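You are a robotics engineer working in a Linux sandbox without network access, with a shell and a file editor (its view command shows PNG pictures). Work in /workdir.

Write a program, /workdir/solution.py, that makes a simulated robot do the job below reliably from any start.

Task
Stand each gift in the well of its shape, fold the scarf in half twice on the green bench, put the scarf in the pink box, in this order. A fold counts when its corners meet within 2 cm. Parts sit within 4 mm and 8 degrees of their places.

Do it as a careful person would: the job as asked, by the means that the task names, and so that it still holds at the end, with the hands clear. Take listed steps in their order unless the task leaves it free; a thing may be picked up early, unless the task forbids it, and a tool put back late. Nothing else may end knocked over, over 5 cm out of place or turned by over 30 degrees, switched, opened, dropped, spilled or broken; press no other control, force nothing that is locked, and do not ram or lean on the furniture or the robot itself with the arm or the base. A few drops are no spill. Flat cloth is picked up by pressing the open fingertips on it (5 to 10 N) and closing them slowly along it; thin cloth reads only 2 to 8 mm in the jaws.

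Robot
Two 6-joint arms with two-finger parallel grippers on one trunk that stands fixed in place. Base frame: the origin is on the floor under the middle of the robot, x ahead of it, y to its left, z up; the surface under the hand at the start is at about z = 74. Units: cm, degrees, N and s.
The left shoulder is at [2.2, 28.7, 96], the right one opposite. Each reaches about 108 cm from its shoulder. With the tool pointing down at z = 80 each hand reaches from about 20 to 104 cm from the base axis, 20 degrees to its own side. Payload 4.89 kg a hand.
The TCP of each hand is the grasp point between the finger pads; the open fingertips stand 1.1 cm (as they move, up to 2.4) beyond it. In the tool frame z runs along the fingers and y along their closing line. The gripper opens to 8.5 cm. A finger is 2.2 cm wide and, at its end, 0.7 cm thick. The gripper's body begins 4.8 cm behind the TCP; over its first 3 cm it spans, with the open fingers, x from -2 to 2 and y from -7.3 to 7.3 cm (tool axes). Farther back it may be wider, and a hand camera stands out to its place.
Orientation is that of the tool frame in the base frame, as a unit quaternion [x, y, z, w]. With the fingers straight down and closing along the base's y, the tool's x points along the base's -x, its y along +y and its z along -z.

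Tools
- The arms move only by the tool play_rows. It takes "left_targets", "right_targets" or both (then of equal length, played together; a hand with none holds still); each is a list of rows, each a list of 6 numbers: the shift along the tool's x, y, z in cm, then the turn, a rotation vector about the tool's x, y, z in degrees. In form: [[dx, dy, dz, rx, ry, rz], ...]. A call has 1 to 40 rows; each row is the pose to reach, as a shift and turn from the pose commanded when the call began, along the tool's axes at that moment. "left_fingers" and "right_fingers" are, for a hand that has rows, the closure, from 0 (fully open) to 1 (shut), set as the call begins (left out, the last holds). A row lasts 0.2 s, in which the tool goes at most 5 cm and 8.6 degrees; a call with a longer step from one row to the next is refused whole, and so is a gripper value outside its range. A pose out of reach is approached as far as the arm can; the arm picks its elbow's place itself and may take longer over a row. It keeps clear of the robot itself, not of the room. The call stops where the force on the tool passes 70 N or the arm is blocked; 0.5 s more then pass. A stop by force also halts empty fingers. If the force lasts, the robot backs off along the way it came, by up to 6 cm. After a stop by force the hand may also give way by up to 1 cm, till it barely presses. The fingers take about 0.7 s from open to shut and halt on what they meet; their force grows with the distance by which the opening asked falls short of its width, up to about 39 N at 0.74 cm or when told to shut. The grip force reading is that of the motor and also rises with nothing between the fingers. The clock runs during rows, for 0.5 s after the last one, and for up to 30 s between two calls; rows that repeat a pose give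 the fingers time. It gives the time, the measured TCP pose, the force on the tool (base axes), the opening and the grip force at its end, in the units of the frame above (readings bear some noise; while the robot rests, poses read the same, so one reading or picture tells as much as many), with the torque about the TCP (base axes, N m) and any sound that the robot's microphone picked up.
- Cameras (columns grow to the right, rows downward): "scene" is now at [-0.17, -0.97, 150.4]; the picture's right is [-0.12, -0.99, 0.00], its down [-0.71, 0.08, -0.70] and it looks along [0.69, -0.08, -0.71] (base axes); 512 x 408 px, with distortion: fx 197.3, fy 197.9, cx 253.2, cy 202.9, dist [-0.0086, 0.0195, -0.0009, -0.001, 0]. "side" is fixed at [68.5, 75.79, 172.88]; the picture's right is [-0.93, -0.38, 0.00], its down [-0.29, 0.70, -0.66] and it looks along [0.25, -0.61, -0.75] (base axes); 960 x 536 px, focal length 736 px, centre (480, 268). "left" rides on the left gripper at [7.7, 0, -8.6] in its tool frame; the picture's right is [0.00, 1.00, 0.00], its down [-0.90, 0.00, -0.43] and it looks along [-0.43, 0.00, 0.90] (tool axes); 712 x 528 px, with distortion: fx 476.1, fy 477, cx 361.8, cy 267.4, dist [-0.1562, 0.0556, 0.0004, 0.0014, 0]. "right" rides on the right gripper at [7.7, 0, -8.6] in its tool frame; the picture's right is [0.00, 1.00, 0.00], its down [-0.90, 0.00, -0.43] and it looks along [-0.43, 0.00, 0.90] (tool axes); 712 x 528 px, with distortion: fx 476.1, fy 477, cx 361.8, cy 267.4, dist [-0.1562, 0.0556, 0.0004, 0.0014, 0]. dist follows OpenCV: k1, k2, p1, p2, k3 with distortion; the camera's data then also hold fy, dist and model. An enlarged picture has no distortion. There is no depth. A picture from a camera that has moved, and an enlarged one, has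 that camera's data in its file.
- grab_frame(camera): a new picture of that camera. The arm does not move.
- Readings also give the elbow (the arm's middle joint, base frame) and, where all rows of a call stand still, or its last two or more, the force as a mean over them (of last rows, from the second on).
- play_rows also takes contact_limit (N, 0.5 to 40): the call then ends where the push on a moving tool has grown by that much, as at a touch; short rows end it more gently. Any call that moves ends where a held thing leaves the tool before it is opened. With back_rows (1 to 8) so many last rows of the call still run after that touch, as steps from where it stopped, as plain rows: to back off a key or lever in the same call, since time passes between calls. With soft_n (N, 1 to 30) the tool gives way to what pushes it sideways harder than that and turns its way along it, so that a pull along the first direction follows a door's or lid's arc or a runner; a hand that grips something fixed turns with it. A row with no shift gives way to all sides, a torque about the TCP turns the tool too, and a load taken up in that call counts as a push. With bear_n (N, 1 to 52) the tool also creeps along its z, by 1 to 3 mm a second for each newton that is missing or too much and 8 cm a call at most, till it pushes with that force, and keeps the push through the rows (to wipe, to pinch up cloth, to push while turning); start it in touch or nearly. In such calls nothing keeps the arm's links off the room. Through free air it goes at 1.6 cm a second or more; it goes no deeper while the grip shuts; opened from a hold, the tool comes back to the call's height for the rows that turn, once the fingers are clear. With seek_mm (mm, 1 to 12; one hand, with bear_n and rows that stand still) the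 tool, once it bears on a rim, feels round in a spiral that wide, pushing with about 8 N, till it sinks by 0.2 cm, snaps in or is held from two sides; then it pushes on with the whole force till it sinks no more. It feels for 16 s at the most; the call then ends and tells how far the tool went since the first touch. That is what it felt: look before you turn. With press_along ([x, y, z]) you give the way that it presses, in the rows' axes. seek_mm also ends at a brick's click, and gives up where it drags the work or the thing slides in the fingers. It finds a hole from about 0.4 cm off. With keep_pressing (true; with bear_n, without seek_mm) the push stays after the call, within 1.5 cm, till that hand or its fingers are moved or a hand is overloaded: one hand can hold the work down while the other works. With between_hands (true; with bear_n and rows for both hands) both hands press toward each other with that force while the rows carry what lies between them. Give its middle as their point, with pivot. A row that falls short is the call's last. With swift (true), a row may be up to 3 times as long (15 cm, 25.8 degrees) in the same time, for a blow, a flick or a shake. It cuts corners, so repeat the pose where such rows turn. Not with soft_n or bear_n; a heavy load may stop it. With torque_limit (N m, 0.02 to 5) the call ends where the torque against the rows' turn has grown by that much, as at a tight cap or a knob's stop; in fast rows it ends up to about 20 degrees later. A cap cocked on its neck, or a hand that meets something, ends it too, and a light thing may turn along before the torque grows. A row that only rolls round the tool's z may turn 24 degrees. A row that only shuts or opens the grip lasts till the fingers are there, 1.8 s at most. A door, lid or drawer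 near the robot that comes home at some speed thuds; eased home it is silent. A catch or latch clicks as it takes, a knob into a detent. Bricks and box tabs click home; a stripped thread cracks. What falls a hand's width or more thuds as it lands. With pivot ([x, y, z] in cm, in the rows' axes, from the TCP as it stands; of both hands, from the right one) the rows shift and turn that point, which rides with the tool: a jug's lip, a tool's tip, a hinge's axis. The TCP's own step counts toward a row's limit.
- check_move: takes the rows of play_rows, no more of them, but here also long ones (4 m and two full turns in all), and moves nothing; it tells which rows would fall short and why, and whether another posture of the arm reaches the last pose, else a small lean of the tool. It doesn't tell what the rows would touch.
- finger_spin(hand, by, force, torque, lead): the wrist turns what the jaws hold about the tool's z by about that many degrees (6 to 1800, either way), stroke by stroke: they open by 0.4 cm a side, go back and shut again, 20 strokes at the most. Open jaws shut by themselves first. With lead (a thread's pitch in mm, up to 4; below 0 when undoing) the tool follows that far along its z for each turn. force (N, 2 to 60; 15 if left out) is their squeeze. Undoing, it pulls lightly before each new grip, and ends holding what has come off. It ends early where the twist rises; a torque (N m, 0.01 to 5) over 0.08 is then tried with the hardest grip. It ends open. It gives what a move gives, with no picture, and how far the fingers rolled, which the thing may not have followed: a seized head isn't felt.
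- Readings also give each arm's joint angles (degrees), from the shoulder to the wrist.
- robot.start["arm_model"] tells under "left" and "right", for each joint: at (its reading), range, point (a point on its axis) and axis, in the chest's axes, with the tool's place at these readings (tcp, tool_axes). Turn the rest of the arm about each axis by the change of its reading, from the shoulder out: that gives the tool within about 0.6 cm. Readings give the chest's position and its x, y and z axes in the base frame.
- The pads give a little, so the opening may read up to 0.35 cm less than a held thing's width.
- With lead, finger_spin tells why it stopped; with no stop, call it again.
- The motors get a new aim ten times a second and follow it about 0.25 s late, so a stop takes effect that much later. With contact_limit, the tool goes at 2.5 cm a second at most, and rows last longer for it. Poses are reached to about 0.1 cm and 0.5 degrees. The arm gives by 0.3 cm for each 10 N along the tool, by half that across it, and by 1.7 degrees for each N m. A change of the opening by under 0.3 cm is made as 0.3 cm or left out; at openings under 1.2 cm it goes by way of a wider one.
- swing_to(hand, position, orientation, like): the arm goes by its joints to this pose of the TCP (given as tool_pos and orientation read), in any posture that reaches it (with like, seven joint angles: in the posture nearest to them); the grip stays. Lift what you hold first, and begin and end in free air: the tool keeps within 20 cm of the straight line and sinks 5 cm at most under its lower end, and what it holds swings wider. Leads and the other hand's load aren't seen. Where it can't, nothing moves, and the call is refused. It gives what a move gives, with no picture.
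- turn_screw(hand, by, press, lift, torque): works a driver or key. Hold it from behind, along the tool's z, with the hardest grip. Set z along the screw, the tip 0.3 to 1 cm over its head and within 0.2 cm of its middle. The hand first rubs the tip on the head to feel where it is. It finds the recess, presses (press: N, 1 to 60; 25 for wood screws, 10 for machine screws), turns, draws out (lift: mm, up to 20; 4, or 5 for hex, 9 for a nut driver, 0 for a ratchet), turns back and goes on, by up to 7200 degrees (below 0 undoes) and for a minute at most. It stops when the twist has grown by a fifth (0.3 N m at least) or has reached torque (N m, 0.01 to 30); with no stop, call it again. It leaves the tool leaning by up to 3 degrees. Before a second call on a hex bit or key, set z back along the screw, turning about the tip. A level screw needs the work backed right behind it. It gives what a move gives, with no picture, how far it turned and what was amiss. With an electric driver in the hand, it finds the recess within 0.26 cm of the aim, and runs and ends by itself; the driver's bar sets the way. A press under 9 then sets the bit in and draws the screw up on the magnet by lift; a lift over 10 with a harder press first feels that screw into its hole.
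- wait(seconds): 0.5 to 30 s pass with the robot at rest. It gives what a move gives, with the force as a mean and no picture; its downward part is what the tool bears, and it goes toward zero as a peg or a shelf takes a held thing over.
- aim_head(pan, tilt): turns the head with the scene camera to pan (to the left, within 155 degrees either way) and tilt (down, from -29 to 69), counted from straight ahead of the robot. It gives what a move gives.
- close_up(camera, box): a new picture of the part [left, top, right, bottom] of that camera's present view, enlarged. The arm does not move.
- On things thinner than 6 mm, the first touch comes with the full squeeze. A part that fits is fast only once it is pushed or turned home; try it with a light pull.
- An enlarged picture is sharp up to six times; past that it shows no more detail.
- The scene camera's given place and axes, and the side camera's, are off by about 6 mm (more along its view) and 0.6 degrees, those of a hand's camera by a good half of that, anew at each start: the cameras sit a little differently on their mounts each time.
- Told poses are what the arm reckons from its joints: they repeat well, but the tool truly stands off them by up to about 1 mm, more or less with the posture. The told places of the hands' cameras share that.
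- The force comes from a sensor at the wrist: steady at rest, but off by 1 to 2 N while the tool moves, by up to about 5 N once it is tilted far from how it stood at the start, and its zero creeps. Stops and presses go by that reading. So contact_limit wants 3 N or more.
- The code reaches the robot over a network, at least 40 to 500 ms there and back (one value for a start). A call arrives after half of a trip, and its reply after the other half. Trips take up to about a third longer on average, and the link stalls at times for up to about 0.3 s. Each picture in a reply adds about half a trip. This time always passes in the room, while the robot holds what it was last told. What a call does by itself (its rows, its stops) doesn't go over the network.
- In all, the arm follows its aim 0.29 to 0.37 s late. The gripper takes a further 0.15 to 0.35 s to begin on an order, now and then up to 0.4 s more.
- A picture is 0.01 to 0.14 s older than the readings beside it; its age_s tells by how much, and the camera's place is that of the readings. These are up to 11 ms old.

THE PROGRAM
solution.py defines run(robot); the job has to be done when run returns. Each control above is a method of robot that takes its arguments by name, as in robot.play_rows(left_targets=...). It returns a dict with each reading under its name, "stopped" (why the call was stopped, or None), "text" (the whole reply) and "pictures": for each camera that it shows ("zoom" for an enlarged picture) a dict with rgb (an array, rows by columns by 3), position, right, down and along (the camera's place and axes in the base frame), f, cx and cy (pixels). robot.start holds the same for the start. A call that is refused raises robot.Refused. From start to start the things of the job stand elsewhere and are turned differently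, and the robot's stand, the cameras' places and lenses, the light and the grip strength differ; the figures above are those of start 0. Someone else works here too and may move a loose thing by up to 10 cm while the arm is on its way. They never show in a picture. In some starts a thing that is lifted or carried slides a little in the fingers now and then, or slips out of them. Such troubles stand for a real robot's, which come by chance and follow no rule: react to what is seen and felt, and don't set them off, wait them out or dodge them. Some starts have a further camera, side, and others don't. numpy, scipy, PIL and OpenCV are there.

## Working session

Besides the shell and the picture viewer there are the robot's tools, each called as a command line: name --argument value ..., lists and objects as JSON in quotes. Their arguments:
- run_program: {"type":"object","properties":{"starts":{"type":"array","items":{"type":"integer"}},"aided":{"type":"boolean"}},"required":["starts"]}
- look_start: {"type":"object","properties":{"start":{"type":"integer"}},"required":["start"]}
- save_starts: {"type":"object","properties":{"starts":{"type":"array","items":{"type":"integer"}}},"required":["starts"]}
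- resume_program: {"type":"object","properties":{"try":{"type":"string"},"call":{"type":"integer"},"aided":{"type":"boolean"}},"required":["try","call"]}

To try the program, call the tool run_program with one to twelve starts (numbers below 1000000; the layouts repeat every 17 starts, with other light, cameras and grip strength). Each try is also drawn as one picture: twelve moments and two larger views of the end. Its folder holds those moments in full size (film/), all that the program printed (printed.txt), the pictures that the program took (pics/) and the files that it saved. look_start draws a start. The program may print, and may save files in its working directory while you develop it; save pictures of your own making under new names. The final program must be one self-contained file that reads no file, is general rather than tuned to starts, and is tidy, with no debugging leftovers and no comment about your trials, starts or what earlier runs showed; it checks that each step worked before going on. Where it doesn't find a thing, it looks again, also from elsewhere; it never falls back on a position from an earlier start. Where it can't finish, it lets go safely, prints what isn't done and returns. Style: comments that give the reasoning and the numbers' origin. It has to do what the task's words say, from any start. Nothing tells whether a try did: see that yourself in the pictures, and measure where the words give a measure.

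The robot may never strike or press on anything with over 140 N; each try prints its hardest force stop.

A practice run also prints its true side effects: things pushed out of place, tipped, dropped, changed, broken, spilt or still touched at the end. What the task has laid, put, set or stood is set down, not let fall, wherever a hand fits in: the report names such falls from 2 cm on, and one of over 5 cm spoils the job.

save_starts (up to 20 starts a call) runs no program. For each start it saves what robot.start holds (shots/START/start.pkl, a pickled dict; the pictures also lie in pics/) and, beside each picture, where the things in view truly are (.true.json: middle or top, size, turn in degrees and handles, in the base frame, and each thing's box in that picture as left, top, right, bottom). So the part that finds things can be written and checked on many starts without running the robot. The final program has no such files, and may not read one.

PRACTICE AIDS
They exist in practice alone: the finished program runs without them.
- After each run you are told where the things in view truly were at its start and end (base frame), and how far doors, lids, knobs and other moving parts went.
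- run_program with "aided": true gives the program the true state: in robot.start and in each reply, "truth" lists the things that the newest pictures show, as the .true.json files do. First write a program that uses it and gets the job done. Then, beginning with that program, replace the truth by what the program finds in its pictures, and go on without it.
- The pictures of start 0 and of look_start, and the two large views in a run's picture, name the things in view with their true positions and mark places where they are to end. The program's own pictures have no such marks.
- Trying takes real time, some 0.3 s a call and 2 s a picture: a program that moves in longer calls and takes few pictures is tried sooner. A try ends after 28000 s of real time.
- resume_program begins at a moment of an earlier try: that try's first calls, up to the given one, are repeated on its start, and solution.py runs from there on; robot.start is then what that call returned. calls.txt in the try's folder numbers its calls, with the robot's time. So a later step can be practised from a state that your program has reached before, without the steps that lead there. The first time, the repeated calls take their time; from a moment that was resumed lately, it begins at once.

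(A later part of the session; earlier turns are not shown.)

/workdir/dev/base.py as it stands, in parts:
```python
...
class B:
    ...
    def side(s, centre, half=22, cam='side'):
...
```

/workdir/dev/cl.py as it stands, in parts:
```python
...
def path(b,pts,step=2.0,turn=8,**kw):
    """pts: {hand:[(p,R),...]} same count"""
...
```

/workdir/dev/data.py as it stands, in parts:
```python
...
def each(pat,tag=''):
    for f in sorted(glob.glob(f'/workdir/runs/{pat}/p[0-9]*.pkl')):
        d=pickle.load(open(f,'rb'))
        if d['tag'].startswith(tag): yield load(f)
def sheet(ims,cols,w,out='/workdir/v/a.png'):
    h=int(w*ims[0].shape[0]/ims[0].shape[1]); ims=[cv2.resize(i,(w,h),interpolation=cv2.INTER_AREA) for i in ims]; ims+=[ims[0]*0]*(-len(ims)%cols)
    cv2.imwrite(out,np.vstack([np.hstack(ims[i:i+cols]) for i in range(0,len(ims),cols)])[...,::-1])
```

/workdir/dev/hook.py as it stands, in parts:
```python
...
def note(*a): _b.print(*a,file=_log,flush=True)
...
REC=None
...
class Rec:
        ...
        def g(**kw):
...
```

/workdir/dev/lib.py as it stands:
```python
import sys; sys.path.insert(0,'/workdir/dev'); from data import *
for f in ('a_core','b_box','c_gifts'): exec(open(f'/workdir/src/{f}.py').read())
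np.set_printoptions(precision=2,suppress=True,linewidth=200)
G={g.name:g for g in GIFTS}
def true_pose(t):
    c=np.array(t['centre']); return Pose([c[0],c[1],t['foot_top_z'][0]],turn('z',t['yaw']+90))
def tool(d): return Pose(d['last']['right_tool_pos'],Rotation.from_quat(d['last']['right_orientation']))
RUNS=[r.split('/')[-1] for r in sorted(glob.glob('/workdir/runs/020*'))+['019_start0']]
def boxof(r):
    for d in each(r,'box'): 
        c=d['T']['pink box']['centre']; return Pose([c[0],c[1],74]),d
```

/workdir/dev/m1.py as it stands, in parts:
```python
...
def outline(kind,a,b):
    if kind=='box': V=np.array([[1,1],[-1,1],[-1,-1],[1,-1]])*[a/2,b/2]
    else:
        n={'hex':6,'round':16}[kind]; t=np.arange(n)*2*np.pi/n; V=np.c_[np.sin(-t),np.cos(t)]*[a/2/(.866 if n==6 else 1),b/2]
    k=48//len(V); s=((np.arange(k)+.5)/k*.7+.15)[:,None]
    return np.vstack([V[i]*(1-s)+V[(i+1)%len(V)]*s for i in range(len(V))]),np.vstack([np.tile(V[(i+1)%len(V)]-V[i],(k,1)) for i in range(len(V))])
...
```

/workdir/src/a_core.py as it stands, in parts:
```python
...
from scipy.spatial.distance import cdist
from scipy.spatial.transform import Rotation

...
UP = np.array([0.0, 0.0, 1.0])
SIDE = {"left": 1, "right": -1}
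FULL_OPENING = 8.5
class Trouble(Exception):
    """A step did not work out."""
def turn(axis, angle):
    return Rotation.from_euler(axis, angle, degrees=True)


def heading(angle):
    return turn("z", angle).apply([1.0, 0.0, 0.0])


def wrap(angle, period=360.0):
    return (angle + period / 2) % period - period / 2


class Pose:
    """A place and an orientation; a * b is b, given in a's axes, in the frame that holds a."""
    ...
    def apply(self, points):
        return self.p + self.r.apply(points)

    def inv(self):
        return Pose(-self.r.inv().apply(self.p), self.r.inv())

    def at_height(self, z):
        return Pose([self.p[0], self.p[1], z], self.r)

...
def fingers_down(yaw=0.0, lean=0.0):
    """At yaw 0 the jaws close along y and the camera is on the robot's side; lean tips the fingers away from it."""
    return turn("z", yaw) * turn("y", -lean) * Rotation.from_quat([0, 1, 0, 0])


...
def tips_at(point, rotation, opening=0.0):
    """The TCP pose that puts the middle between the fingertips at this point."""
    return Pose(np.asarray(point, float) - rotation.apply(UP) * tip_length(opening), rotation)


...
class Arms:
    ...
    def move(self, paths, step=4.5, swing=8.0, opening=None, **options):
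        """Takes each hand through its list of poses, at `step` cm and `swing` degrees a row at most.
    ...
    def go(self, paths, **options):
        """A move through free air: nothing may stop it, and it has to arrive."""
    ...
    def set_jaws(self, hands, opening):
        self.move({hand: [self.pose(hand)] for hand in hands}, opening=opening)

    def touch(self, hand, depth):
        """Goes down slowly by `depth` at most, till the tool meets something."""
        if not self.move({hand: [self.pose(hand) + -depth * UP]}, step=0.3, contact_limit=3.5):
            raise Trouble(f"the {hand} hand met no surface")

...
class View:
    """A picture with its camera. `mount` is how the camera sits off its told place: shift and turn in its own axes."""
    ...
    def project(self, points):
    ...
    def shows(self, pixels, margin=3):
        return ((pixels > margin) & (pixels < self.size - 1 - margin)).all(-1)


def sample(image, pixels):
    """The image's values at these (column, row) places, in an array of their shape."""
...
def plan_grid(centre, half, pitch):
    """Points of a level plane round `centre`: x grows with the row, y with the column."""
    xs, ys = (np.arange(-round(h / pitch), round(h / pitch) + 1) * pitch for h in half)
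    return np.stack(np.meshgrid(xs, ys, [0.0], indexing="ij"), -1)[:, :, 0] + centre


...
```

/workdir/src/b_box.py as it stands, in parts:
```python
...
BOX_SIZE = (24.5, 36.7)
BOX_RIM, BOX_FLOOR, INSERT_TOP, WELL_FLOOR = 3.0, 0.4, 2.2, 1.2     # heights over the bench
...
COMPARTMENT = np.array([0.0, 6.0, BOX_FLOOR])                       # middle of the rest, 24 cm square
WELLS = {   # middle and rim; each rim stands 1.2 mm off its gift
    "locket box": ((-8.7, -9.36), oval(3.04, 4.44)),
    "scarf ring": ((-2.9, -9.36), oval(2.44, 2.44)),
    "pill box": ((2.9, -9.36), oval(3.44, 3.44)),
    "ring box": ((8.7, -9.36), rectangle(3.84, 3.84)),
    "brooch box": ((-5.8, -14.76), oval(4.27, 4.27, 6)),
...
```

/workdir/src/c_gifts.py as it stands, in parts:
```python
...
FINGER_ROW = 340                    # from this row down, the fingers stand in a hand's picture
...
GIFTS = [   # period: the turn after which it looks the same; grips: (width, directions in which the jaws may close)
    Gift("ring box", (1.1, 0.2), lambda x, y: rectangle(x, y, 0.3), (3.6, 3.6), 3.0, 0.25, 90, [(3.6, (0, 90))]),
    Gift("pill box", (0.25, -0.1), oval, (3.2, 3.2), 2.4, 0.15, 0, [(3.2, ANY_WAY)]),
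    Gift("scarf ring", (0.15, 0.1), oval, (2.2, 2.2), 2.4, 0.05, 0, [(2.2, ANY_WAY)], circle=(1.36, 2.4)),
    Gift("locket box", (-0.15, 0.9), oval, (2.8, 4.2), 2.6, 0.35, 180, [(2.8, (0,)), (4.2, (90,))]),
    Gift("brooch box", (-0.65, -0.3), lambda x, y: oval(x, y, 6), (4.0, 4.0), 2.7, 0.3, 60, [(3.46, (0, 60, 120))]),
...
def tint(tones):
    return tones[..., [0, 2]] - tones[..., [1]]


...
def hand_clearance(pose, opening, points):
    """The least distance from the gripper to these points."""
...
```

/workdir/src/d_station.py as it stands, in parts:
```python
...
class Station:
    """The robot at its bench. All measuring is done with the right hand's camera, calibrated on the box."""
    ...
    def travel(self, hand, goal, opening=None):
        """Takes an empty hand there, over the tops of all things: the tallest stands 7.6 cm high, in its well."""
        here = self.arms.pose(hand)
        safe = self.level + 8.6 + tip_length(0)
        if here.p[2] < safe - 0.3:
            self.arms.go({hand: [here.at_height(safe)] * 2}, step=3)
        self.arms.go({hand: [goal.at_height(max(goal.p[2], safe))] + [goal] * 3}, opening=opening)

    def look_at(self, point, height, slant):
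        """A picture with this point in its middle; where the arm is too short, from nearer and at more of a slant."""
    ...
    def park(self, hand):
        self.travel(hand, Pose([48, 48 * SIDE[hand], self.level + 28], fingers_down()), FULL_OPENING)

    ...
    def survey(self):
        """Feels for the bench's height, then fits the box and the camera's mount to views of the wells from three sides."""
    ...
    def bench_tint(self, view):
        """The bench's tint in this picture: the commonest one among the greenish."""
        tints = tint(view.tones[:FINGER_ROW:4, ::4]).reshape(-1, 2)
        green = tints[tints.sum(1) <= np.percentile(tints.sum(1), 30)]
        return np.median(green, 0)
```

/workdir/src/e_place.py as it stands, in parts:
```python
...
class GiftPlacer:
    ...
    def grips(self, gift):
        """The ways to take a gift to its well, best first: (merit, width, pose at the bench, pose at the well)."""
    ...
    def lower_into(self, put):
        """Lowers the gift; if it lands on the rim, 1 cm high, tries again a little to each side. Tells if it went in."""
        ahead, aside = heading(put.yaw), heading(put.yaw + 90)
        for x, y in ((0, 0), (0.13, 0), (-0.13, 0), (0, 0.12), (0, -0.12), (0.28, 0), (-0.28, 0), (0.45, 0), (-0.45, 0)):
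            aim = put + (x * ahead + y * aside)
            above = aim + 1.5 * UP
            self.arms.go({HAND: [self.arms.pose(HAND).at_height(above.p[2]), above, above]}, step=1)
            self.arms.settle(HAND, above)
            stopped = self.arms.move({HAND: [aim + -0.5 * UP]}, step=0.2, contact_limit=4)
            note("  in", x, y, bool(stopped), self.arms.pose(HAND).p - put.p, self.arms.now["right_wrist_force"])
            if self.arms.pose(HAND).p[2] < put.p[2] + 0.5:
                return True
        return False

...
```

```bash
cd /workdir && cat > src/f_scarf.py <<'E'


# ---------------------------------------------------------------- steps 2 and 3: the scarf
# A pinch from above gathers the cloth and crumples its corners. So the edge to be lifted is first slid out over the
# bench's front edge, where the jaws can take it flat, by its two faces.
# Poses are in the bench's frame: its origin is on that edge, x leads in over the bench, y to the left.

BOTH = ("left", "right")
SCARF = 36.0            # its side, measured in pictures
OVERHANG = 3.2          # so much of it stands out over the edge, drooping but little
PITCH = 0.15            # of the plan views


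class Piece:
    """The smallest rectangle round the scarf as it lies on the bench."""

    def __init__(self, outline):
        (x, y), sides, angle = cv2.minAreaRect(outline.astype(np.float32))
        self.depth, self.width = sides if abs(wrap(angle, 180)) < 45 else sides[::-1]
        self.pose = Pose([x, y, 0], turn("z", wrap(angle, 90)))

    def completed(self, depth):
        """With the part that hangs over the edge: the far side stays where it is."""
        whole = copy.copy(self)
        whole.depth, whole.pose = depth, self.pose * Pose([(self.depth - depth) / 2, 0, 0])
        return whole

    def corner(self, far, side):
        return self.pose.apply([far * self.depth / 2, side * self.width / 2, 0])


def jaws_ahead(hand, pitch, toe=0.0):
    """One finger over the other, pitched up from straight down; the camera is outside, the tips toed in."""
    return turn("y", -pitch) * turn("x", -SIDE[hand] * toe) * fingers_down(-90 * SIDE[hand])


def largest_patch(mask):
    count, labels, stats, _ = cv2.connectedComponentsWithStats(mask.astype(np.uint8))
    return labels == 1 + stats[1:, cv2.CC_STAT_AREA].argmax() if count > 1 else np.zeros(mask.shape, bool)


class ScarfFolder:
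    def __init__(self, station):
        self.station, self.arms = station, station.arms
        self.frame = self.find_edge()

    # ---- looking

    def plan_tints(self, view, grid):
        """The tints at these points against the bench's, and which of the points the picture shows."""
        pixels = view.project(grid)
        tints = tint(sample(view.tones, pixels)) - self.station.bench_tint(view)
        return cv2.GaussianBlur(tints.astype(np.float32), (0, 0), 1), view.shows(pixels) & (pixels[..., 1] < FINGER_ROW)

    def find_edge(self):
        """The bench's frame: on the line where the green ends before the box, abreast of the box's left wall."""
        box = self.station.box
        for ahead in (-20, -28, -14):
            place = box.p + [ahead, 8, 0]
            grid = plan_grid(place + [-5, 0, 0], (12, 16), PITCH)
            tints, shown = self.plan_tints(self.station.look_at(place, 36, 0), grid)
            green = largest_patch(shown & (np.linalg.norm(tints, axis=-1) < 0.13))
            rows, columns = green.argmax(0), np.arange(green.shape[1])
            ends = grid[rows, columns][(rows > 0) & shown[rows - 1, columns]]
            if len(ends) > len(columns) / 2:
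                y = box.apply([0, BOX_SIZE[1] / 2, 0])[1]
                slope, x = theilslopes(ends[:, 0], ends[:, 1] - y, method="joint")[:2]
                note("edge", x, y, slope, np.median(np.abs(x + slope * (ends[:, 1] - y) - ends[:, 0])))
                if np.median(np.abs(x + slope * (ends[:, 1] - y) - ends[:, 0])) < 0.2:
                    return Pose([x - PITCH / 2, y, self.station.level], turn("z", -np.degrees(np.arctan(slope))))
        raise Trouble("the bench's front edge was not found")

    def measure(self, near, in_box=False):
        """Looks at the scarf, from more places if need be, till all of its outline has been seen."""
        self.station.park("left")
        grid = plan_grid(np.array([34.0, 5.0, BOX_FLOOR * in_box + 0.1]), (33.75, 50), PITCH)
        points = self.frame.apply(grid.reshape(-1, 3)).reshape(grid.shape)
        box_sides = np.abs(self.station.box.inv().apply(points.reshape(-1, 3)) - COMPARTMENT).reshape(grid.shape)
        wanted = box_sides[..., :2].max(-1) < 14 if in_box else grid[..., 1] > -25
        known, blue = ~wanted, np.zeros(wanted.shape, bool)
        elsewhere = [np.array([x, y, 0.0]) for x, y in ((15, 25), (40, 25), (10, -10), (45, -10))]
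        for _ in range(5):
            view = self.station.look_at(self.frame.apply(near + np.array([5, -5, 0])), 46, 24)
            tints, shown = self.plan_tints(view, points)
            blue |= shown & ~known & (tints[..., 1] > 0.42)      # border and ground have 0.8, white and pink under 0.3
            known |= shown
            patch = cv2.morphologyEx(blue.astype(np.uint8), cv2.MORPH_OPEN, np.ones((3, 3)))
            patch = largest_patch(cv2.morphologyEx(patch, cv2.MORPH_CLOSE, np.ones((11, 11))))   # bridges the stripe
            unseen = (cv2.dilate(patch.astype(np.uint8), np.ones((7, 7))) > 0) & ~known
            if patch.sum() * PITCH ** 2 < 40:
                near = elsewhere.pop(0) if elsewhere else near
            elif unseen.any():
                near = np.median(grid[unseen], 0)
            else:
                piece = Piece(grid[patch][:, :2])
                note("  piece", piece.pose.p[:2], round(piece.pose.yaw, 1), round(piece.depth, 2), round(piece.width, 2), "views", _ + 1)
                peek(self, "true", False)
                return piece
        raise Trouble("the scarf was not found")

    # ---- sliding it over the bench

    def on_bench(self, paths):
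        return {hand: [self.frame * pose for pose in path] for hand, path in paths.items()}

    def slide(self, grips, way, spread=0.0):
        """Presses the open fingertips on the scarf and takes it along `way`, a list of its poses.

        `grips` are the hands' poses in the scarf's own frame; `spread` moves them apart to draw it smooth.
        """
        for hand, grip in grips.items():
            self.station.travel(hand, self.frame * way[0] * grip + 9 * UP, FULL_OPENING)
        self.arms.go(self.on_bench({hand: [way[0] * grip + 1.6 * UP] * 2 for hand, grip in grips.items()}))
        paths = {}
        for hand, grip in grips.items():
            self.arms.touch(hand, 2.5)
            grip = grip.at_height(self.arms.pose(hand).p[2] - self.frame.p[2]) + [0, SIDE[hand] * spread, 0]
            paths[hand] = [pose * grip for pose in way[1:]]
        stopped = self.arms.move(self.on_bench(paths), step=1.5, bear_n=4)
        note("  slid", stopped, [(self.arms.now[h + "_wrist_force"], self.arms.pose(h).p - (self.frame * paths[h][-1]).p) for h in paths])
        self.arms.go({hand: [self.arms.pose(hand) + 3 * UP, self.arms.pose(hand) + 11 * UP] for hand in grips}, step=3)

    def line_up(self, piece, depth, y, grips, spread=0.0):
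        """Slides the scarf till its near side stands out over the edge, square to it. Returns how it lies then."""
        goal = Pose([depth / 2 - OVERHANG, y, 0])
        for attempt in range(4):
            whole = piece.completed(depth)
            if all(abs(whole.corner(-1, side)[0] + OVERHANG) < 0.65 for side in (1, -1)) and abs(whole.pose.p[1] - y) < 2:
                if attempt or not spread:
                    return whole
            self.slide(grips, [whole.pose, goal], spread)
            piece = self.measure(goal.p + [2, 0, 0])
        raise Trouble("the scarf could not be lined up with the bench's edge")

    # ---- lifting it

    def take_hem(self, places, rotation):
        """Shuts each hand on the overhanging cloth at its y. `rotation(hand, pitch)` is how the hand is turned."""
        def at(x, z, pitch, wide=0):
            return {hand: tips_at([x, y + wide * SIDE[hand], z], rotation(hand, pitch)) for hand, y in places.items()}

        for hand, pose in at(-5, 14, 30, 4).items():
            self.station.travel(hand, self.frame * pose, 7.25)
        # At 62 degrees the lower finger passes under the drooping hem, and the upper one clears the bench.
        self.arms.go(self.on_bench({hand: [pose] * 2 for hand, pose in at(-5, 2, 62).items()}))
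        self.arms.go(self.on_bench({hand: [pose] * 2 for hand, pose in at(-0.8, 0.7, 62).items()}), step=2)
        for opening in (2.5, 0.0):
            self.arms.move({hand: [self.arms.pose(hand)] * 4 for hand in places}, opening=opening)
        note("  hem", [(self.arms.opening(h), self.arms.now[h + "_wrist_force"]) for h in places])
        if not all(0.06 < self.arms.opening(hand) < 1.0 for hand in places):
            self.arms.set_jaws(places, 7.25)
            self.arms.go(self.on_bench({hand: [at(-5, 2, 62)[hand], at(-5, 14, 30, 4)[hand]] for hand in places}))
            raise Trouble("the jaws did not catch the hem")

    def fold(self, piece):
        """Lays the near corners on the far ones."""
        toe = 0 if piece.width > 25 else 15         # on the narrow piece the wrists would meet
        near = {hand: piece.corner(-1, SIDE[hand]) - [0, 2 * SIDE[hand], 0] for hand in BOTH}
        self.take_hem({hand: near[hand][1] for hand in BOTH}, lambda hand, pitch: jaws_ahead(hand, pitch, toe))
        pulls, arcs = {}, {}
        for hand in BOTH:
            def at(x, z, pitch):
                return tips_at([x, near[hand][1], z], jaws_ahead(hand, pitch, toe))

            flap = -near[hand][0] - 0.8             # the cloth beyond the fingertips
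            radius = SCARF / 2 - flap
            # Drawn out taut, the scarf slides toward the robot till its middle lies 2 cm in from the edge.
            out = np.array([2 - radius * np.cos(0.4), radius * np.sin(0.4)])
            far_hem = SCARF - flap - np.linalg.norm(out) - 0.25
            pulls[hand] = [at(-4, 2, 62), at(*out, 50), at(*out, 50)]
            # The arc is a little tighter than the cloth is long, so that it doesn't drag the lower half.
            crease = far_hem - SCARF / 2
            arcs[hand] = [at(crease - 0.97 * radius * np.cos(a), 0.85 * radius * np.sin(a), np.interp(a, [0.4, np.pi], [50, -10]))
                          for a in np.linspace(0.6, np.pi - 0.35, 7)] + [at(far_hem - flap, 0.8, -10)] * 2
            note("  fold", hand, "flap", round(flap, 2), "far", round(far_hem, 2), "y", near[hand][1])
        self.arms.go(self.on_bench(pulls), step=1.5)
        peek(self, "pulled")
        self.arms.go(self.on_bench(arcs), step=2)
        peek(self, "over")
        note("  held", [self.arms.opening(h) for h in BOTH])
        self.arms.move({hand: [self.arms.pose(hand)] * 4 for hand in BOTH}, opening=FULL_OPENING)
        self.arms.go({hand: [self.arms.pose(hand) + 12 * UP] for hand in BOTH}, step=3)
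        return self.measure(np.array([11, piece.pose.p[1], 0]))

    def put_in_box(self, piece):
        """Takes all four layers near their open corner and lays the scarf in the box, far corner first."""
        y = piece.corner(-1, -1)[1] + 3.2
        self.take_hem({"right": y}, lambda hand, pitch: jaws_ahead("left", pitch))
        # Hanging from there, the scarf runs away from the fingers at 32 degrees to its side. It is bent about the
        # level line across that way, so that it neither twists nor fans out.
        def hung(point, bend, yaw=0):
            bent = Rotation.from_rotvec(bend * heading(32 + 90), degrees=True) * jaws_ahead("left", 90)
            return tips_at(point, turn("z", yaw) * bent)

        start = np.array([-0.8, y, 0])
        lift = [hung(start + along * heading(32) + up * UP, bend)
                for along, up, bend in ((0.5, 4, 40), (6, 12, 70), (12, 19, 85), (13, 24, 85))]
        self.arms.go(self.on_bench({"right": lift}), step=2)
        peek(self, "hang")
        box, end = self.station.box, COMPARTMENT + [4.3, -6.5, 0]
        lay = [box * hung(end + along * heading(32 + 90) + up * UP, bend, 90)
               for along, up, bend in ((28, 24, 85), (26, 20, 85), (19, 16, 80), (12, 10, 75), (5, 4.5, 70))]
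        last = [box * tips_at(end + shift, turn("z", 90) * jaws_ahead("left", pitch))
                for shift, pitch in (([0, 0, 1.6], 22), ([0, -1.5, 5], 20), ([0, -2, 14], 10))]
        self.arms.go({"right": lay[:2]}, step=2.5, swing=6)
        self.arms.go({"right": lay[2:] + last[:1]}, step=1.5)
        peek(self, "laid")
        note("  held", self.arms.opening("right"))
        self.arms.move({"right": last[:1] * 4}, opening=3.8)
        self.arms.go({"right": last[1:]}, step=2)
        return self.measure(self.frame.inv().apply(box.apply(COMPARTMENT)), in_box=True)

    def run(self):
        piece = self.measure(np.array([18.0, 25.0, 0.0]))
        y = max(piece.pose.p[1], 24.5)      # turned about its middle, the folded scarf sweeps 20 cm round it
        corners = {hand: tips_at([6 - SCARF / 2, 11.5 * SIDE[hand], 0], fingers_down(), FULL_OPENING) for hand in BOTH}
        piece = self.fold(self.line_up(piece, SCARF, y, corners, 0.45))
        note("FOLD 1", self.arms.now["clock"], self.station.robot.n)

        ends = {hand: tips_at([0, 10 * SIDE[hand], 0], fingers_down(45 - 45 * SIDE[hand]), FULL_OPENING) for hand in BOTH}
        xs = np.interp(np.arange(1, 11), [0, 2, 5, 7, 9, 10], [piece.pose.p[0], 15.5, 18, 18, 16.5, SCARF / 2 - OVERHANG])
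        self.slide(ends, [piece.pose] + [Pose([x, y, 0], turn("z", -9 * (k + 1))) for k, x in enumerate(xs)])
        ends = {hand: Pose(r=turn("z", -90)) * grip for hand, grip in ends.items()}
        piece = self.fold(self.line_up(self.measure(np.array([16.0, y, 0.0])), SCARF, y, ends))
        note("FOLD 2", self.arms.now["clock"], self.station.robot.n)

        diagonal = {hand: Pose(r=turn("z", 45)) * tips_at([0, 5.5 * SIDE[hand], 0], jaws_ahead(hand, 0, 20), FULL_OPENING)
                    for hand in BOTH}
        self.slide(diagonal, [piece.pose] + [Pose([14, y, 0], turn("z", angle)) for angle in range(-15, -91, -15)])
        piece = self.measure(np.array([14.0, y, 0.0]))
        piece = self.line_up(piece, piece.depth, y, {"right": tips_at([0, 0, 0], fingers_down(), FULL_OPENING)})
        note("TURNED", self.arms.now["clock"], self.station.robot.n)
        self.put_in_box(piece)
        note("DONE", self.arms.now["clock"])
E
sed -i 's/from scipy.spatial.transform import Rotation/from scipy.spatial.transform import Rotation\nfrom scipy.stats import theilslopes/' src/a_core.py
sed -i 's/aim + -0.5 \* UP/aim + -0.8 * UP/' src/e_place.py
cat >> dev/hook.py <<'E'
def peek(F,tag,shoot=True):
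    if 'truth' not in REC.start: return
    if shoot: REC.grab_frame(camera='scene')
    t=REC.seen.get('scarf')
    if not t: note('    ',tag,'not seen'); return
    c=F.frame.inv().apply(t['own_corners']); d=cdist(c,c)[np.triu_indices(4,1)]
    note('    ',tag,np.round(c,1).tolist(),'d',np.round(d,1).tolist(),'top',round(t.get('top_z',0)-F.frame.p[2],1))
E
cat > dev/g3.py <<'E'
def run(robot):
    R=Rec(robot); S=Station(R); R.job=S; S.survey(); GiftPlacer(S).run()
    try: ScarfFolder(S).run()
    except Trouble as e: note('TROUBLE',e,R.n); R.grab_frame(camera='scene')
E
cat > dev/build.sh <<'E'
cd /workdir; cat src/a_core.py src/b_box.py src/c_gifts.py src/d_station.py src/e_place.py src/f_scarf.py dev/hook.py dev/$1.py > solution.py; python3 -c "import ast;ast.parse(open('solution.py').read())"; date
E
sh dev/build.sh g3; python3 - <<'E'
import sys; sys.path.insert(0,'/workdir/dev')
from lib import *
exec(open('/workdir/src/f_scarf.py').read())
W=np.vstack([(Pose([*WELLS[g.name][0],WELL_FLOOR])).apply(g.hull) for g in GIFTS])
def hung(point, bend, yaw=0):
    bent = Rotation.from_rotvec(bend * heading(32 + 90), degrees=True) * jaws_ahead("left", 90)
    return tips_at(point, turn("z", yaw) * bent)
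end=COMPARTMENT + [4.3, -6.5, 0]
for along, up, bend in ((19, 16, 80), (12, 10, 75), (5, 4.5, 70)):
    p=hung(end + along * heading(32 + 90) + up * UP, bend, 90); print(p.p,p.r.apply(UP),p.r.apply([1,0,0]),hand_clearance(p,0,W))
for shift, pitch in (([0, 0, 1.6], 22), ([0, -1.5, 5], 20), ([0, -2, 14], 10)):
    p=tips_at(end + shift, turn("z", 90) * jaws_ahead("left", pitch)); print(p.p,hand_clearance(p,3.8,W))
E
```

```text
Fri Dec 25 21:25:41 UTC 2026
[-6.67 14.62 18.44] [ 0.37  0.41 -0.84] [-0.77 -0.37 -0.52] 24.99743166817125
[-2.87  8.54 12.4 ] [ 0.33  0.47 -0.82] [-0.79 -0.33 -0.51] 15.919134175959476
[0.93 2.45 6.84] [ 0.3   0.53 -0.8 ] [-0.82 -0.3  -0.5 ] 7.441986019521489
[ 4.3  -1.41  4.26] 1.8440621168247555
[ 4.3  -2.83  7.69] 3.36439587277052
[ 4.3  -2.92 16.8 ] 10.340160213938015
```

run_program --starts '[0,2,6,15]' --aided true

```text
start 0: the program ran to its end; ended at 910 s after 584 calls; force stops 0; side effects: none; picture: runs/022_start0/film.png
truly, at the start (base frame, cm): ring box middle [64.5, -3.8, 75.5], turned -91.0 degrees; scent bottle middle [64.9, -12.4, 76.2], turned -100.0 degrees; pill box middle [63.1, 3.1, 75.2], turned -67.0 degrees; lipstick case middle [59.0, -5.2, 77.2], turned -105.0 degrees; scarf ring middle [64.1, -19.3, 75.2], turned -83.0 degrees; brooch box middle [61.7, -44.4, 75.4], turned 164.0 degrees; locket box middle [78.8, -44.8, 75.3], turned -104.0 degrees; scarf middle [84.3, 24.1, 74.1], its own corners [[65.8, 41.1, 74.0], [66.8, 5.9, 74.0], [102.8, 6.8, 74.0], [101.8, 42.3, 74.0]], 100% lying open; green bench top [92.7, -12.5, 74.0], turned -90.0 degrees; pink box top [84.0, -12.5, 74.4], turned -90.0 degrees; pink box middle [84.0, -18.5, 75.5], turned -90.0 degrees
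truly, at the end (base frame, cm): ring box middle [92.5, -27.9, 76.7], turned -90.0 degrees; scent bottle middle [89.6, -32.6, 77.9], turned -84.0 degrees; pill box middle [86.7, -27.9, 76.4], turned -68.0 degrees; lipstick case middle [83.9, -33.3, 78.4], turned -90.0 degrees; scarf ring middle [81.0, -27.8, 76.4], turned -68.0 degrees; brooch box middle [78.0, -33.2, 76.5], turned -90.0 degrees; locket box middle [75.1, -27.8, 76.5], turned -94.0 degrees; scarf middle [72.2, 24.2, 74.1], its own corners [[55.6, 41.3, 73.3], [56.0, 6.4, 73.1], [90.0, 6.5, 74.0], [89.4, 42.5, 74.0]], 96% lying open; green bench top [92.7, -12.5, 74.0], turned -90.0 degrees; pink box top [83.9, -12.6, 74.4], turned -90.0 degrees; folded teal t-shirt middle [78.6, 67.9, 79.2], turned -91.0 degrees; folded teal t-shirt middle [79.4, 67.3, 77.1], turned -89.0 degrees
truly, parts that move: ink pad lid turns from 0 (shut) to 175 (open) degrees: -0 at the start, -0 to -0 on the way, -0 at the end

start 2: the program ran to its end; ended at 432 s after 267 calls; force stops 0; side effects: none; picture: runs/022_start2/film.png
truly, at the start (base frame, cm): ring box middle [65.0, -48.8, 75.5], turned -170.0 degrees; scent bottle middle [80.0, -67.4, 76.2], turned -59.0 degrees; pill box middle [66.0, -25.0, 75.2], turned -168.0 degrees; lipstick case middle [61.2, -33.4, 77.2], turned 146.0 degrees; scarf ring middle [66.1, -18.8, 75.2], turned -141.0 degrees; brooch box middle [64.8, -70.1, 75.4], turned -99.0 degrees; locket box middle [67.5, -59.5, 75.3], turned 179.0 degrees; scarf middle [82.0, 6.3, 74.1], its own corners [[61.7, 21.1, 74.0], [66.6, -13.7, 74.0], [102.3, -8.7, 74.0], [97.3, 26.4, 74.0]], 100% lying open; green bench top [92.7, -32.5, 74.0], turned -90.0 degrees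; pink box top [84.0, -32.5, 74.4], turned -90.0 degrees; pink box middle [84.0, -38.5, 75.5], turned -90.0 degrees
truly, at the end (base frame, cm): ring box middle [92.8, -47.8, 76.7], turned -179.0 degrees; scent bottle middle [89.8, -53.2, 77.3], turned 92.0 degrees; pill box middle [86.9, -47.8, 76.4], turned -168.0 degrees; lipstick case middle [84.0, -53.3, 78.4], turned 180.0 degrees; scarf ring middle [81.2, -47.8, 76.4], turned -148.0 degrees; brooch box middle [78.3, -53.1, 76.5], turned -30.0 degrees; locket box middle [75.4, -47.8, 76.5], turned -93.0 degrees; scarf middle [72.2, 6.2, 74.1], its own corners [[56.1, 23.5, 73.4], [56.3, -11.6, 73.5], [89.7, -11.7, 74.0], [89.5, 24.3, 74.0]], 94% lying open; green bench top [92.7, -32.5, 74.0], turned -90.0 degrees; pink box top [84.0, -32.5, 74.4], turned -90.0 degrees; folded teal t-shirt middle [78.6, 48.0, 79.2], turned -91.0 degrees; folded teal t-shirt middle [79.3, 47.4, 77.1], turned -89.0 degrees; folded teal t-shirt middle [79.2, 47.7, 75.0], turned -89.0 degrees
truly, parts that move: ink pad lid turns from 0 (shut) to 175 (open) degrees: -0 at the start, -0 to -0 on the way, -0 at the end

start 6: the program ran to its end; ended at 327 s after 235 calls; force stops 0; side effects: none; picture: runs/022_start6/film.png
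truly, at the start (base frame, cm): ring box middle [65.3, -10.7, 75.5], turned 174.0 degrees; scent bottle middle [70.2, -31.9, 76.2], turned -101.0 degrees; pill box middle [67.3, 0.8, 75.2], turned -22.0 degrees; lipstick case middle [85.9, -52.0, 77.2], turned -56.0 degrees; scarf ring middle [71.1, -17.8, 75.2], turned -174.0 degrees; brooch box middle [69.2, -24.6, 75.4], turned -159.0 degrees; locket box middle [71.6, -12.8, 75.3], turned 158.0 degrees; scarf middle [90.9, 19.1, 74.1], its own corners [[72.3, 35.9, 74.0], [73.5, 0.8, 74.0], [109.5, 2.0, 74.0], [108.3, 37.4, 74.0]], 100% lying open; green bench top [97.7, -17.5, 74.0], turned -90.0 degrees; pink box top [89.0, -17.5, 74.4], turned -90.0 degrees; pink box middle [89.0, -23.5, 75.5], turned -90.0 degrees
truly, at the end (base frame, cm): ring box middle [97.6, -32.9, 76.7], turned -179.0 degrees; scent bottle middle [94.8, -38.4, 77.3], turned 91.0 degrees; pill box middle [91.8, -32.9, 76.4], turned -22.0 degrees; lipstick case middle [88.9, -38.2, 78.4], turned -94.0 degrees; scarf ring middle [86.1, -32.9, 76.4], turned 141.0 degrees; brooch box middle [83.2, -38.3, 76.5], turned 90.0 degrees; locket box middle [80.3, -32.9, 76.5], turned 87.0 degrees; scarf middle [76.9, 19.3, 73.9], its own corners [[60.9, 37.0, 72.0], [61.0, 1.3, 72.5], [94.7, 1.4, 74.0], [94.5, 37.4, 74.0]], 97% lying open; green bench top [97.7, -17.5, 74.0], turned -90.0 degrees; pink box top [89.0, -17.6, 74.4], turned -90.0 degrees; folded teal t-shirt middle [83.6, 62.9, 79.2], turned -91.0 degrees; folded teal t-shirt middle [84.4, 62.3, 77.1], turned -89.0 degrees; folded teal t-shirt middle [84.2, 62.7, 75.0], turned -89.0 degrees

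start 15: the program ran to its end; ended at 451 s after 313 calls; force stops 0; side effects: none; picture: runs/022_start15/film.png
truly, at the start (base frame, cm): ring box middle [65.9, -25.6, 75.5], turned -100.0 degrees; scent bottle middle [67.2, -41.6, 76.2], turned -25.0 degrees; pill box middle [65.1, -19.4, 75.2], turned 89.0 degrees; lipstick case middle [62.1, -62.8, 77.2], turned -160.0 degrees; scarf ring middle [60.2, -24.2, 75.2], turned -157.0 degrees; brooch box middle [71.2, -62.4, 75.4], turned -141.0 degrees; locket box middle [65.0, -32.8, 75.3], turned 157.0 degrees; scarf middle [81.3, 4.7, 74.1], its own corners [[59.6, 17.4, 74.0], [68.0, -16.8, 74.0], [103.0, -8.2, 74.0], [94.5, 26.2, 74.0]], 100% lying open; green bench top [92.8, -32.5, 74.0], turned -90.0 degrees; pink box top [84.0, -32.5, 74.4], turned -90.0 degrees
truly, at the end (base frame, cm): ring box middle [92.6, -47.7, 76.7], turned -91.0 degrees; scent bottle middle [89.7, -53.2, 77.3], turned -89.0 degrees; pill box middle [86.8, -47.8, 76.4], turned 89.0 degrees; lipstick case middle [83.9, -53.2, 78.4], turned 179.0 degrees; scarf ring middle [81.0, -47.8, 76.4], turned -173.0 degrees; brooch box middle [78.1, -53.1, 76.5], turned 150.0 degrees; locket box middle [75.2, -47.8, 76.5], turned 91.0 degrees; scarf middle [72.1, 4.6, 74.1], its own corners [[56.1, 21.9, 73.6], [56.8, -13.0, 74.0], [89.8, -13.1, 74.0], [89.2, 22.9, 74.0]], 93% lying open; green bench top [92.8, -32.5, 74.0], turned -90.0 degrees; pink box top [84.0, -32.5, 74.4], turned -90.0 degrees; folded teal t-shirt middle [78.6, 48.0, 79.2], turned -91.0 degrees; folded teal t-shirt middle [79.3, 47.4, 77.1], turned -89.0 degrees; folded teal t-shirt middle [79.2, 47.7, 75.0], turned -89.0 degrees
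truly, parts that move: ink pad lid turns from 0 (shut) to 175 (open) degrees: -0 at the start, -0 to -0 on the way, -0 at the end
```

```bash
cd /workdir; for s in 0 2 6 15; do echo "== $s"; sed -n '/^END/,$p' runs/022_start$s/log.txt | cut -c1-200 | head -12; tail -1 runs/022_start$s/log.txt; done; grep -v found runs/022_start0/log.txt | sed -n '/^scent/,$p' | head -32 | cut -c1-150
```

```text
== 0
END 803.5 ['scent bottle']
edge 57.65721725864692 -0.14505982618500113 0.0 0.0
  piece [27.24 24.21] 1.4 36.95 35.28 views 2
     true [[8.2, 41.2, -0.0], [9.2, 6.0, -0.0], [45.2, 6.9, -0.0], [44.2, 42.4, -0.0]] d [35.2, 50.5, 36.0, 36.0, 50.5, 35.5] top 1.5
  slid None [([2.6, -0.4, 5.3], array([-0.01,  0.02,  0.01])), ([2.1, -0.2, 4.3], array([0.04, 0.03, 0.01]))]
  piece [15.92 24.5 ] 0.0 31.35 35.7 views 1
     true [[-2.3, 42.2, -3.4], [-2.4, 6.4, -3.0], [31.9, 6.5, -0.0], [31.7, 42.5, -0.0]] d [35.8, 49.6, 34.2, 34.4, 49.7, 36.0] top 0.4
  slid None [([-1.4, -0.8, 3.1], array([ 0.02, -0.02, -0.01])), ([-1.1, 1.2, 2.1], array([-0.05,  0.03,  0.01]))]
  piece [16.08 24.42] 0.0 31.65 35.85 views 1
     true [[-1.7, 41.7, -1.4], [-2.0, 6.3, -1.1], [32.2, 6.6, -0.0], [31.7, 42.6, -0.0]] d [35.4, 48.8, 33.4, 34.2, 49.5, 36.0] top 1.0
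  slid None [([-1.0, -1.0, 2.8], array([-0.03, -0.05, -0.02])), ([-1.6, 1.7, 3.4], array([-0.11, -0.  ,  0.02]))]
  piece [16.03 24.42] 0.8 32.06 35.76 views 1
TROUBLE the scarf could not be lined up with the bench's edge 583
== 2
END 314.0 []
edge 57.751082933861575 -20.079418491251733 0.0 0.0
  piece [24.85 26.44] 8.1 36.83 35.32 views 2
     true [[4.0, 41.2, 0.0], [8.9, 6.4, 0.0], [44.6, 11.4, 0.0], [39.6, 46.5, 0.0]] d [35.1, 50.4, 36.0, 36.0, 50.5, 35.5] top 1.5
  slid None [([0.6, -1.5, 4.1], array([ 0.06, -0.01, -0.01])), ([1.6, -0.6, 3.8], array([-0.01,  0.07, -0.02]))]
  piece [16.07 26.52] 0.0 31.65 35.85 views 2
     true [[-2.5, 44.4, -3.0], [-2.5, 8.5, -2.9], [31.9, 8.5, 0.0], [31.8, 44.5, 0.0]] d [35.9, 49.8, 34.4, 34.5, 49.8, 36.0] top 0.4
  slid None [([-0.7, -1.6, 1.5], array([-0.03, -0.02,  0.  ])), ([-1.0, 1.2, 3.1], array([ 0.01,  0.04, -0.01]))]
  piece [15.92 26.45] 0.0 31.35 36.0 views 2
     true [[-2.4, 43.8, -0.5], [-2.0, 8.3, -1.1], [31.7, 8.5, 0.0], [31.4, 44.6, 0.0]] d [35.5, 49.1, 33.8, 33.7, 49.3, 36.1] top 1.2
  slid None [([-1.0, -1.3, 2.3], array([ 0.03, -0.03, -0.01])), ([0.1, 1.1, 0.9], array([-0.02,  0.04, -0.02]))]
  piece [16.07 26.37] 0.0 31.65 35.85 views 2
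TROUBLE the scarf could not be lined up with the bench's edge 266
== 6
END 251.4 []
edge 62.572719489231524 -5.273957723821674 0.0 0.0
  piece [28.98 24.13] 2.2 37.1 35.31 views 2
     true [[9.8, 41.2, 0.1], [11.0, 6.1, 0.1], [47.0, 7.3, 0.1], [45.8, 42.7, 0.1]] d [35.1, 50.3, 36.0, 36.0, 50.5, 35.4] top 1.6
  slid None [([1.8, -0.7, 4.2], array([ 0.11, -0.05, -0.03])), ([1.9, 0.8, 3.3], array([ 0.06, -0.01, -0.03]))]
  piece [15.88 24.41] -0.3 31.45 35.73 views 2
     true [[-2.1, 42.5, -3.1], [-1.0, 6.9, -2.9], [31.5, 6.6, 0.1], [31.7, 42.5, 0.1]] d [35.6, 49.3, 34.0, 32.6, 48.4, 35.9] top 1.2
  slid None [([-0.9, -0.8, 2.3], array([-0.02,  0.04, -0.01])), ([-2.1, 0.8, 2.2], array([-0.09, -0.04,  0.01]))]
  piece [16.22 24.5 ] 0.0 31.95 35.7 views 2
     true [[-1.6, 42.3, -1.9], [-1.5, 6.6, -1.4], [32.2, 6.7, 0.1], [32.0, 42.7, 0.1]] d [35.7, 49.1, 33.7, 33.7, 49.3, 36.0] top 0.7
  hem [(0.0, [-1.9, -0.7, 0.3]), (0.0, [-2.2, -0.7, 0.5])]
TROUBLE the jaws did not catch the hem 234
   MOVED folded teal t-shirt [83.6, 62.9, 79.2] [84.2, 62.7, 75.0] 0 call 235 pic 41
== 15
END 342.8 []
edge 57.55233267857458 -20.04599300908516 0.0 0.0
  piece [24.09 24.9 ] 14.1 36.73 35.29 views 2
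     true [[2.1, 37.4, 0.0], [10.5, 3.2, 0.0], [45.5, 11.8, 0.0], [37.0, 46.2, 0.0]] d [35.2, 50.4, 36.0, 36.0, 50.5, 35.4] top 1.5
  slid None [([2.4, -1.3, 4.4], array([ 0.03, -0.04,  0.  ])), ([1.9, -0.7, 4.3], array([ 0.06,  0.02, -0.02]))]
  piece [16.15 24.72] 0.0 31.8 35.85 views 2
     true [[-2.3, 42.7, -2.8], [-2.4, 6.7, -2.9], [32.0, 6.6, 0.0], [32.1, 42.5, 0.0]] d [36.0, 49.9, 34.5, 34.5, 49.8, 35.9] top 0.4
  slid None [([-0.7, -1.4, 1.8], array([ 0.02, -0.06, -0.02])), ([-1.2, 1.6, 1.9], array([-0.01,  0.01,  0.01]))]
  piece [15.93 24.88] 0.0 31.35 35.85 views 2
     true [[-1.7, 42.2, -1.3], [-1.6, 7.0, -0.6], [31.9, 6.8, 0.0], [31.5, 42.8, 0.0]] d [35.2, 48.8, 33.2, 33.5, 48.8, 36.0] top 1.6
  slid None [([-1.2, -1.3, 2.2], array([-0.03, -0.05, -0.01])), ([-1.7, 1.1, 2.7], array([-0.02,  0.06, -0.03]))]
  piece [16.07 24.88] 0.3 31.82 35.73 views 2
TROUBLE the scarf could not be lined up with the bench's edge 312
scent bottle t 290.1 1.8 80 90
  grip 1.79 0.45 [0.01 0.16 3.71] err [-0.16 -0.05 -0.04] tilt 0
  slid 0.07 0.24 err [-0.03 -0.1  -0.08] tilt 0
  in 0 0 True [ 0.03 -0.04  0.84] [0.4, 0.0, 1.0]
  in 0.13 0 True [ 0.03 -0.14  0.83] [0.2, -0.5, 1.2]
  in -0.13 0 True [-0.    0.04  0.87] [0.7, -0.3, 0.6]
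  in 0 0.12 True [0.07 0.02 0.84] [-0.8, -0.4, 0.5]
  in 0 -0.12 True [-0.1   0.01  0.95] [0.4, -0.2, 1.0]
  in 0.28 0 True [-0.03 -0.21  0.89] [1.1, 0.4, 0.4]
  in -0.28 0 True [0.04 0.28 0.96] [0.2, -0.3, 1.3]
  in 0.45 0 True [-0.01 -0.44  0.95] [0.3, 0.0, 1.1]
  in -0.45 0 True [0.03 0.37 0.96] [0.5, 0.1, 0.9]
  NOT IN
  sits scent bottle 0.45 [ 0.   -0.62  0.  ] -1.1 err [-0.04 -0.59 -0.44] tilt 18
TROUBLE the scent bottle does not sit in its well
  hover lipstick case 0.65 [0.12 0.   0.  ] err [-0.01  0.    0.01] tilt 0
lipstick case t 439.1 2.1 -14 0
  grip 2.07 0.53 [-0.01  0.02  5.75] err [-0.01  0.02  0.01] tilt 0
  slid -0.23 0.45 err [-0.02  0.02  0.24] tilt 0
  in 0 0 True [-0.   -0.01 -0.02] [0.0, -0.1, 0.6]
  sits lipstick case 0.65 [-0.02  0.    0.  ] -1.1 err [-0.06 -0.05  0.01] tilt 0
  hover scent bottle 0.45 [0.17 0.02 0.  ] err [-0.1  -0.57  0.56] tilt 18
scent bottle t 519.7 1.8 87 90
  grip 1.83 0.42 [-0.06 -0.27  3.65] err [ 0.18 -0.49  0.56] tilt 19
  slid 0.02 0.3 err [ 0.06 -0.53  0.48] tilt 19
  in 0 0 True [0.04 0.   1.14] [0.2, 0.0, 0.6]
  in 0.13 0 True [ 0.01 -0.18  1.17] [-0.5, -0.2, 0.9]
  in -0.13 0 True [0.04 0.13 1.17] [0.3, 0.0, 1.1]
  in 0 0.12 True [ 0.13 -0.05  1.13] [0.6, 0.1, 0.2]
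  in 0 -0.12 True [-0.1  -0.07  1.17] [1.7, 0.0, 0.6]
  in 0.28 0 True [ 0.1  -0.23  1.14] [0.7, 0.0, 0.1]
  in -0.28 0 True [0.03 0.23 1.23] [-0.2, -0.1, 0.9]
```

```bash
cd /workdir && grep -v "found\|hover" runs/022_start0/log.txt | head -34 | cut -c1-120; cd dev; cat > s8.py <<'E'
from lib import *
ims=[]
for d in each('022_start0','find_edge'):
    v=View(d['pic'],d['mount']); im=d['pic']['rgb'].copy(); print([t for t in d['truth'] if 'bench' in t['name']], v.origin)
    for x,c in ((58.5,(255,0,0)),(57.65,(255,255,0))):
        for y in range(-30,10,3): cv2.circle(im,tuple(np.int32(v.project([x,y,74]))),1,c,-1)
    ims.append(im[100:300,200:500])
for d in list(each('022_start0','slid place'))[5:6]:
    v=View(d['pic'],d['mount']); print(d['T']['pink box'],d['box'],d['T']['scent bottle'],tool(d).p,tool(d).yaw); ims.append(d['pic']['rgb'][200:500,130:580])
sheet(ims,2,900)
E
python3 s8.py
```

```text
cal [ 84.01 -18.49  74.01] -0.20088381927503876 [-0.11  0.15  0.3   0.15  0.18 -0.19] 0.9841101694915254 74.01
ring box t 49.3 3.6 -1 0
  grip 3.59 0.52 [-0.05  0.01  3.53] err [ 0.02 -0.06  0.01] tilt 0
  slid 0.03 0.56 err [-0.04 -0.05 -0.06] tilt 0
  in 0 0 True [-0.02  0.02 -0.03] [0.0, 0.3, 0.9]
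  sits ring box 0.65 [-0.08  0.05  0.  ] 1.1 err [-0.11 -0.04  0.01] tilt 0
pill box t 89.4 3.2 0 0
  grip 3.16 0.54 [-0.1   0.01  3.55] err [0.01 0.02 0.01] tilt 0
   STOP call 59 107.6 stopped in row 29 (right hand): the held thing left the tool; the commanded pose is now the measur
TROUBLE a move was stopped: stopped in row 29 (right hand): the held thing left the tool; the commanded pose is now the 
pill box t 119.9 3.2 0 0
  grip 3.16 0.48 [-0.04  0.04  3.52] err [-0.02 -0.02  0.01] tilt 0
  slid 0.02 0.46 err [ 0.   -0.04 -0.02] tilt 0
  in 0 0 True [ 0.02 -0.04 -0.04] [0.1, -0.1, 0.9]
  sits pill box 0.63 [-0.16  0.    0.  ] 0.0 err [-0.18 -0.07  0.01] tilt 0
scarf ring t 155.4 2.2 0 0
  grip 2.18 0.53 [-0.09  0.01  3.59] err [-0.08 -0.05  0.01] tilt 0
   STOP call 103 173.9 stopped in row 29 (right hand): the held thing left the tool; the commanded pose is now the measu
TROUBLE a move was stopped: stopped in row 29 (right hand): the held thing left the tool; the commanded pose is now the 
scarf ring t 186.0 2.2 0 0
  grip 2.07 0.39 [-0.04  0.06  3.66] err [ 0.   -0.02  0.01] tilt 1
  slid -0.17 0.34 err [-0.05  0.01  0.15] tilt 1
  in 0 0 True [ 0.    0.05 -0.03] [0.2, -0.1, 0.3]
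  sits scarf ring 0.5 [-0.08  0.1   0.  ] 0.0 err [-0.1  -0.05  0.01] tilt 0
locket box t 219.2 2.8 77 90
  grip 2.81 0.56 [0.04 0.03 3.58] err [-0.07 -0.01  0.01] tilt 0
  slid 0.15 0.45 err [ 0.   -0.05 -0.07] tilt 0
  in 0 0 True [-0.01 -0.03  0.15] [0.2, 0.1, 0.7]
  sits locket box 0.56 [-0.02  0.08  0.  ] 1.1 err [-0.04  0.05  0.01] tilt 0
brooch box t 251.8 3.46 -16 90
  grip 3.43 0.68 [-0.01  0.01  3.56] err [ 0.02  0.   -0.04] tilt 0
  slid 0.02 0.62 err [-0.08  0.    0.02] tilt 0
  in 0 0 True [-0.05  0.02 -0.02] [0.5, 0.0, 1.2]
  sits brooch box 0.61 [-0.06  0.05  0.  ] 0.0 err [-0.01  0.01  0.06] tilt 0
[{'name': 'green bench', 'top': [92.7, -12.5, 74.0], 'size': [118.0, 68.5], 'yaw': -90.0}] [ 64.09 -10.66 109.69]
{'name': 'pink box', 'centre': [84.0, -18.5, 75.5], 'size': [36.7, 24.5, 3.0], 'yaw': -90.0, 'tilt': 0, 'foot_top_z': [74.0, 77.0]} (array([ 84.01, -18.49,  74.01]), np.float64(-0.20088381927503876)) {'name': 'scent bottle', 'centre': [89.7, -33.2, 81.5], 'size': [3.8, 1.8, 4.3], 'yaw': -96.0, 'tilt': 0, 'foot_top_z': [79.3, 83.7]} [ 89.75 -33.34  83.05] -95.83815083055559
```

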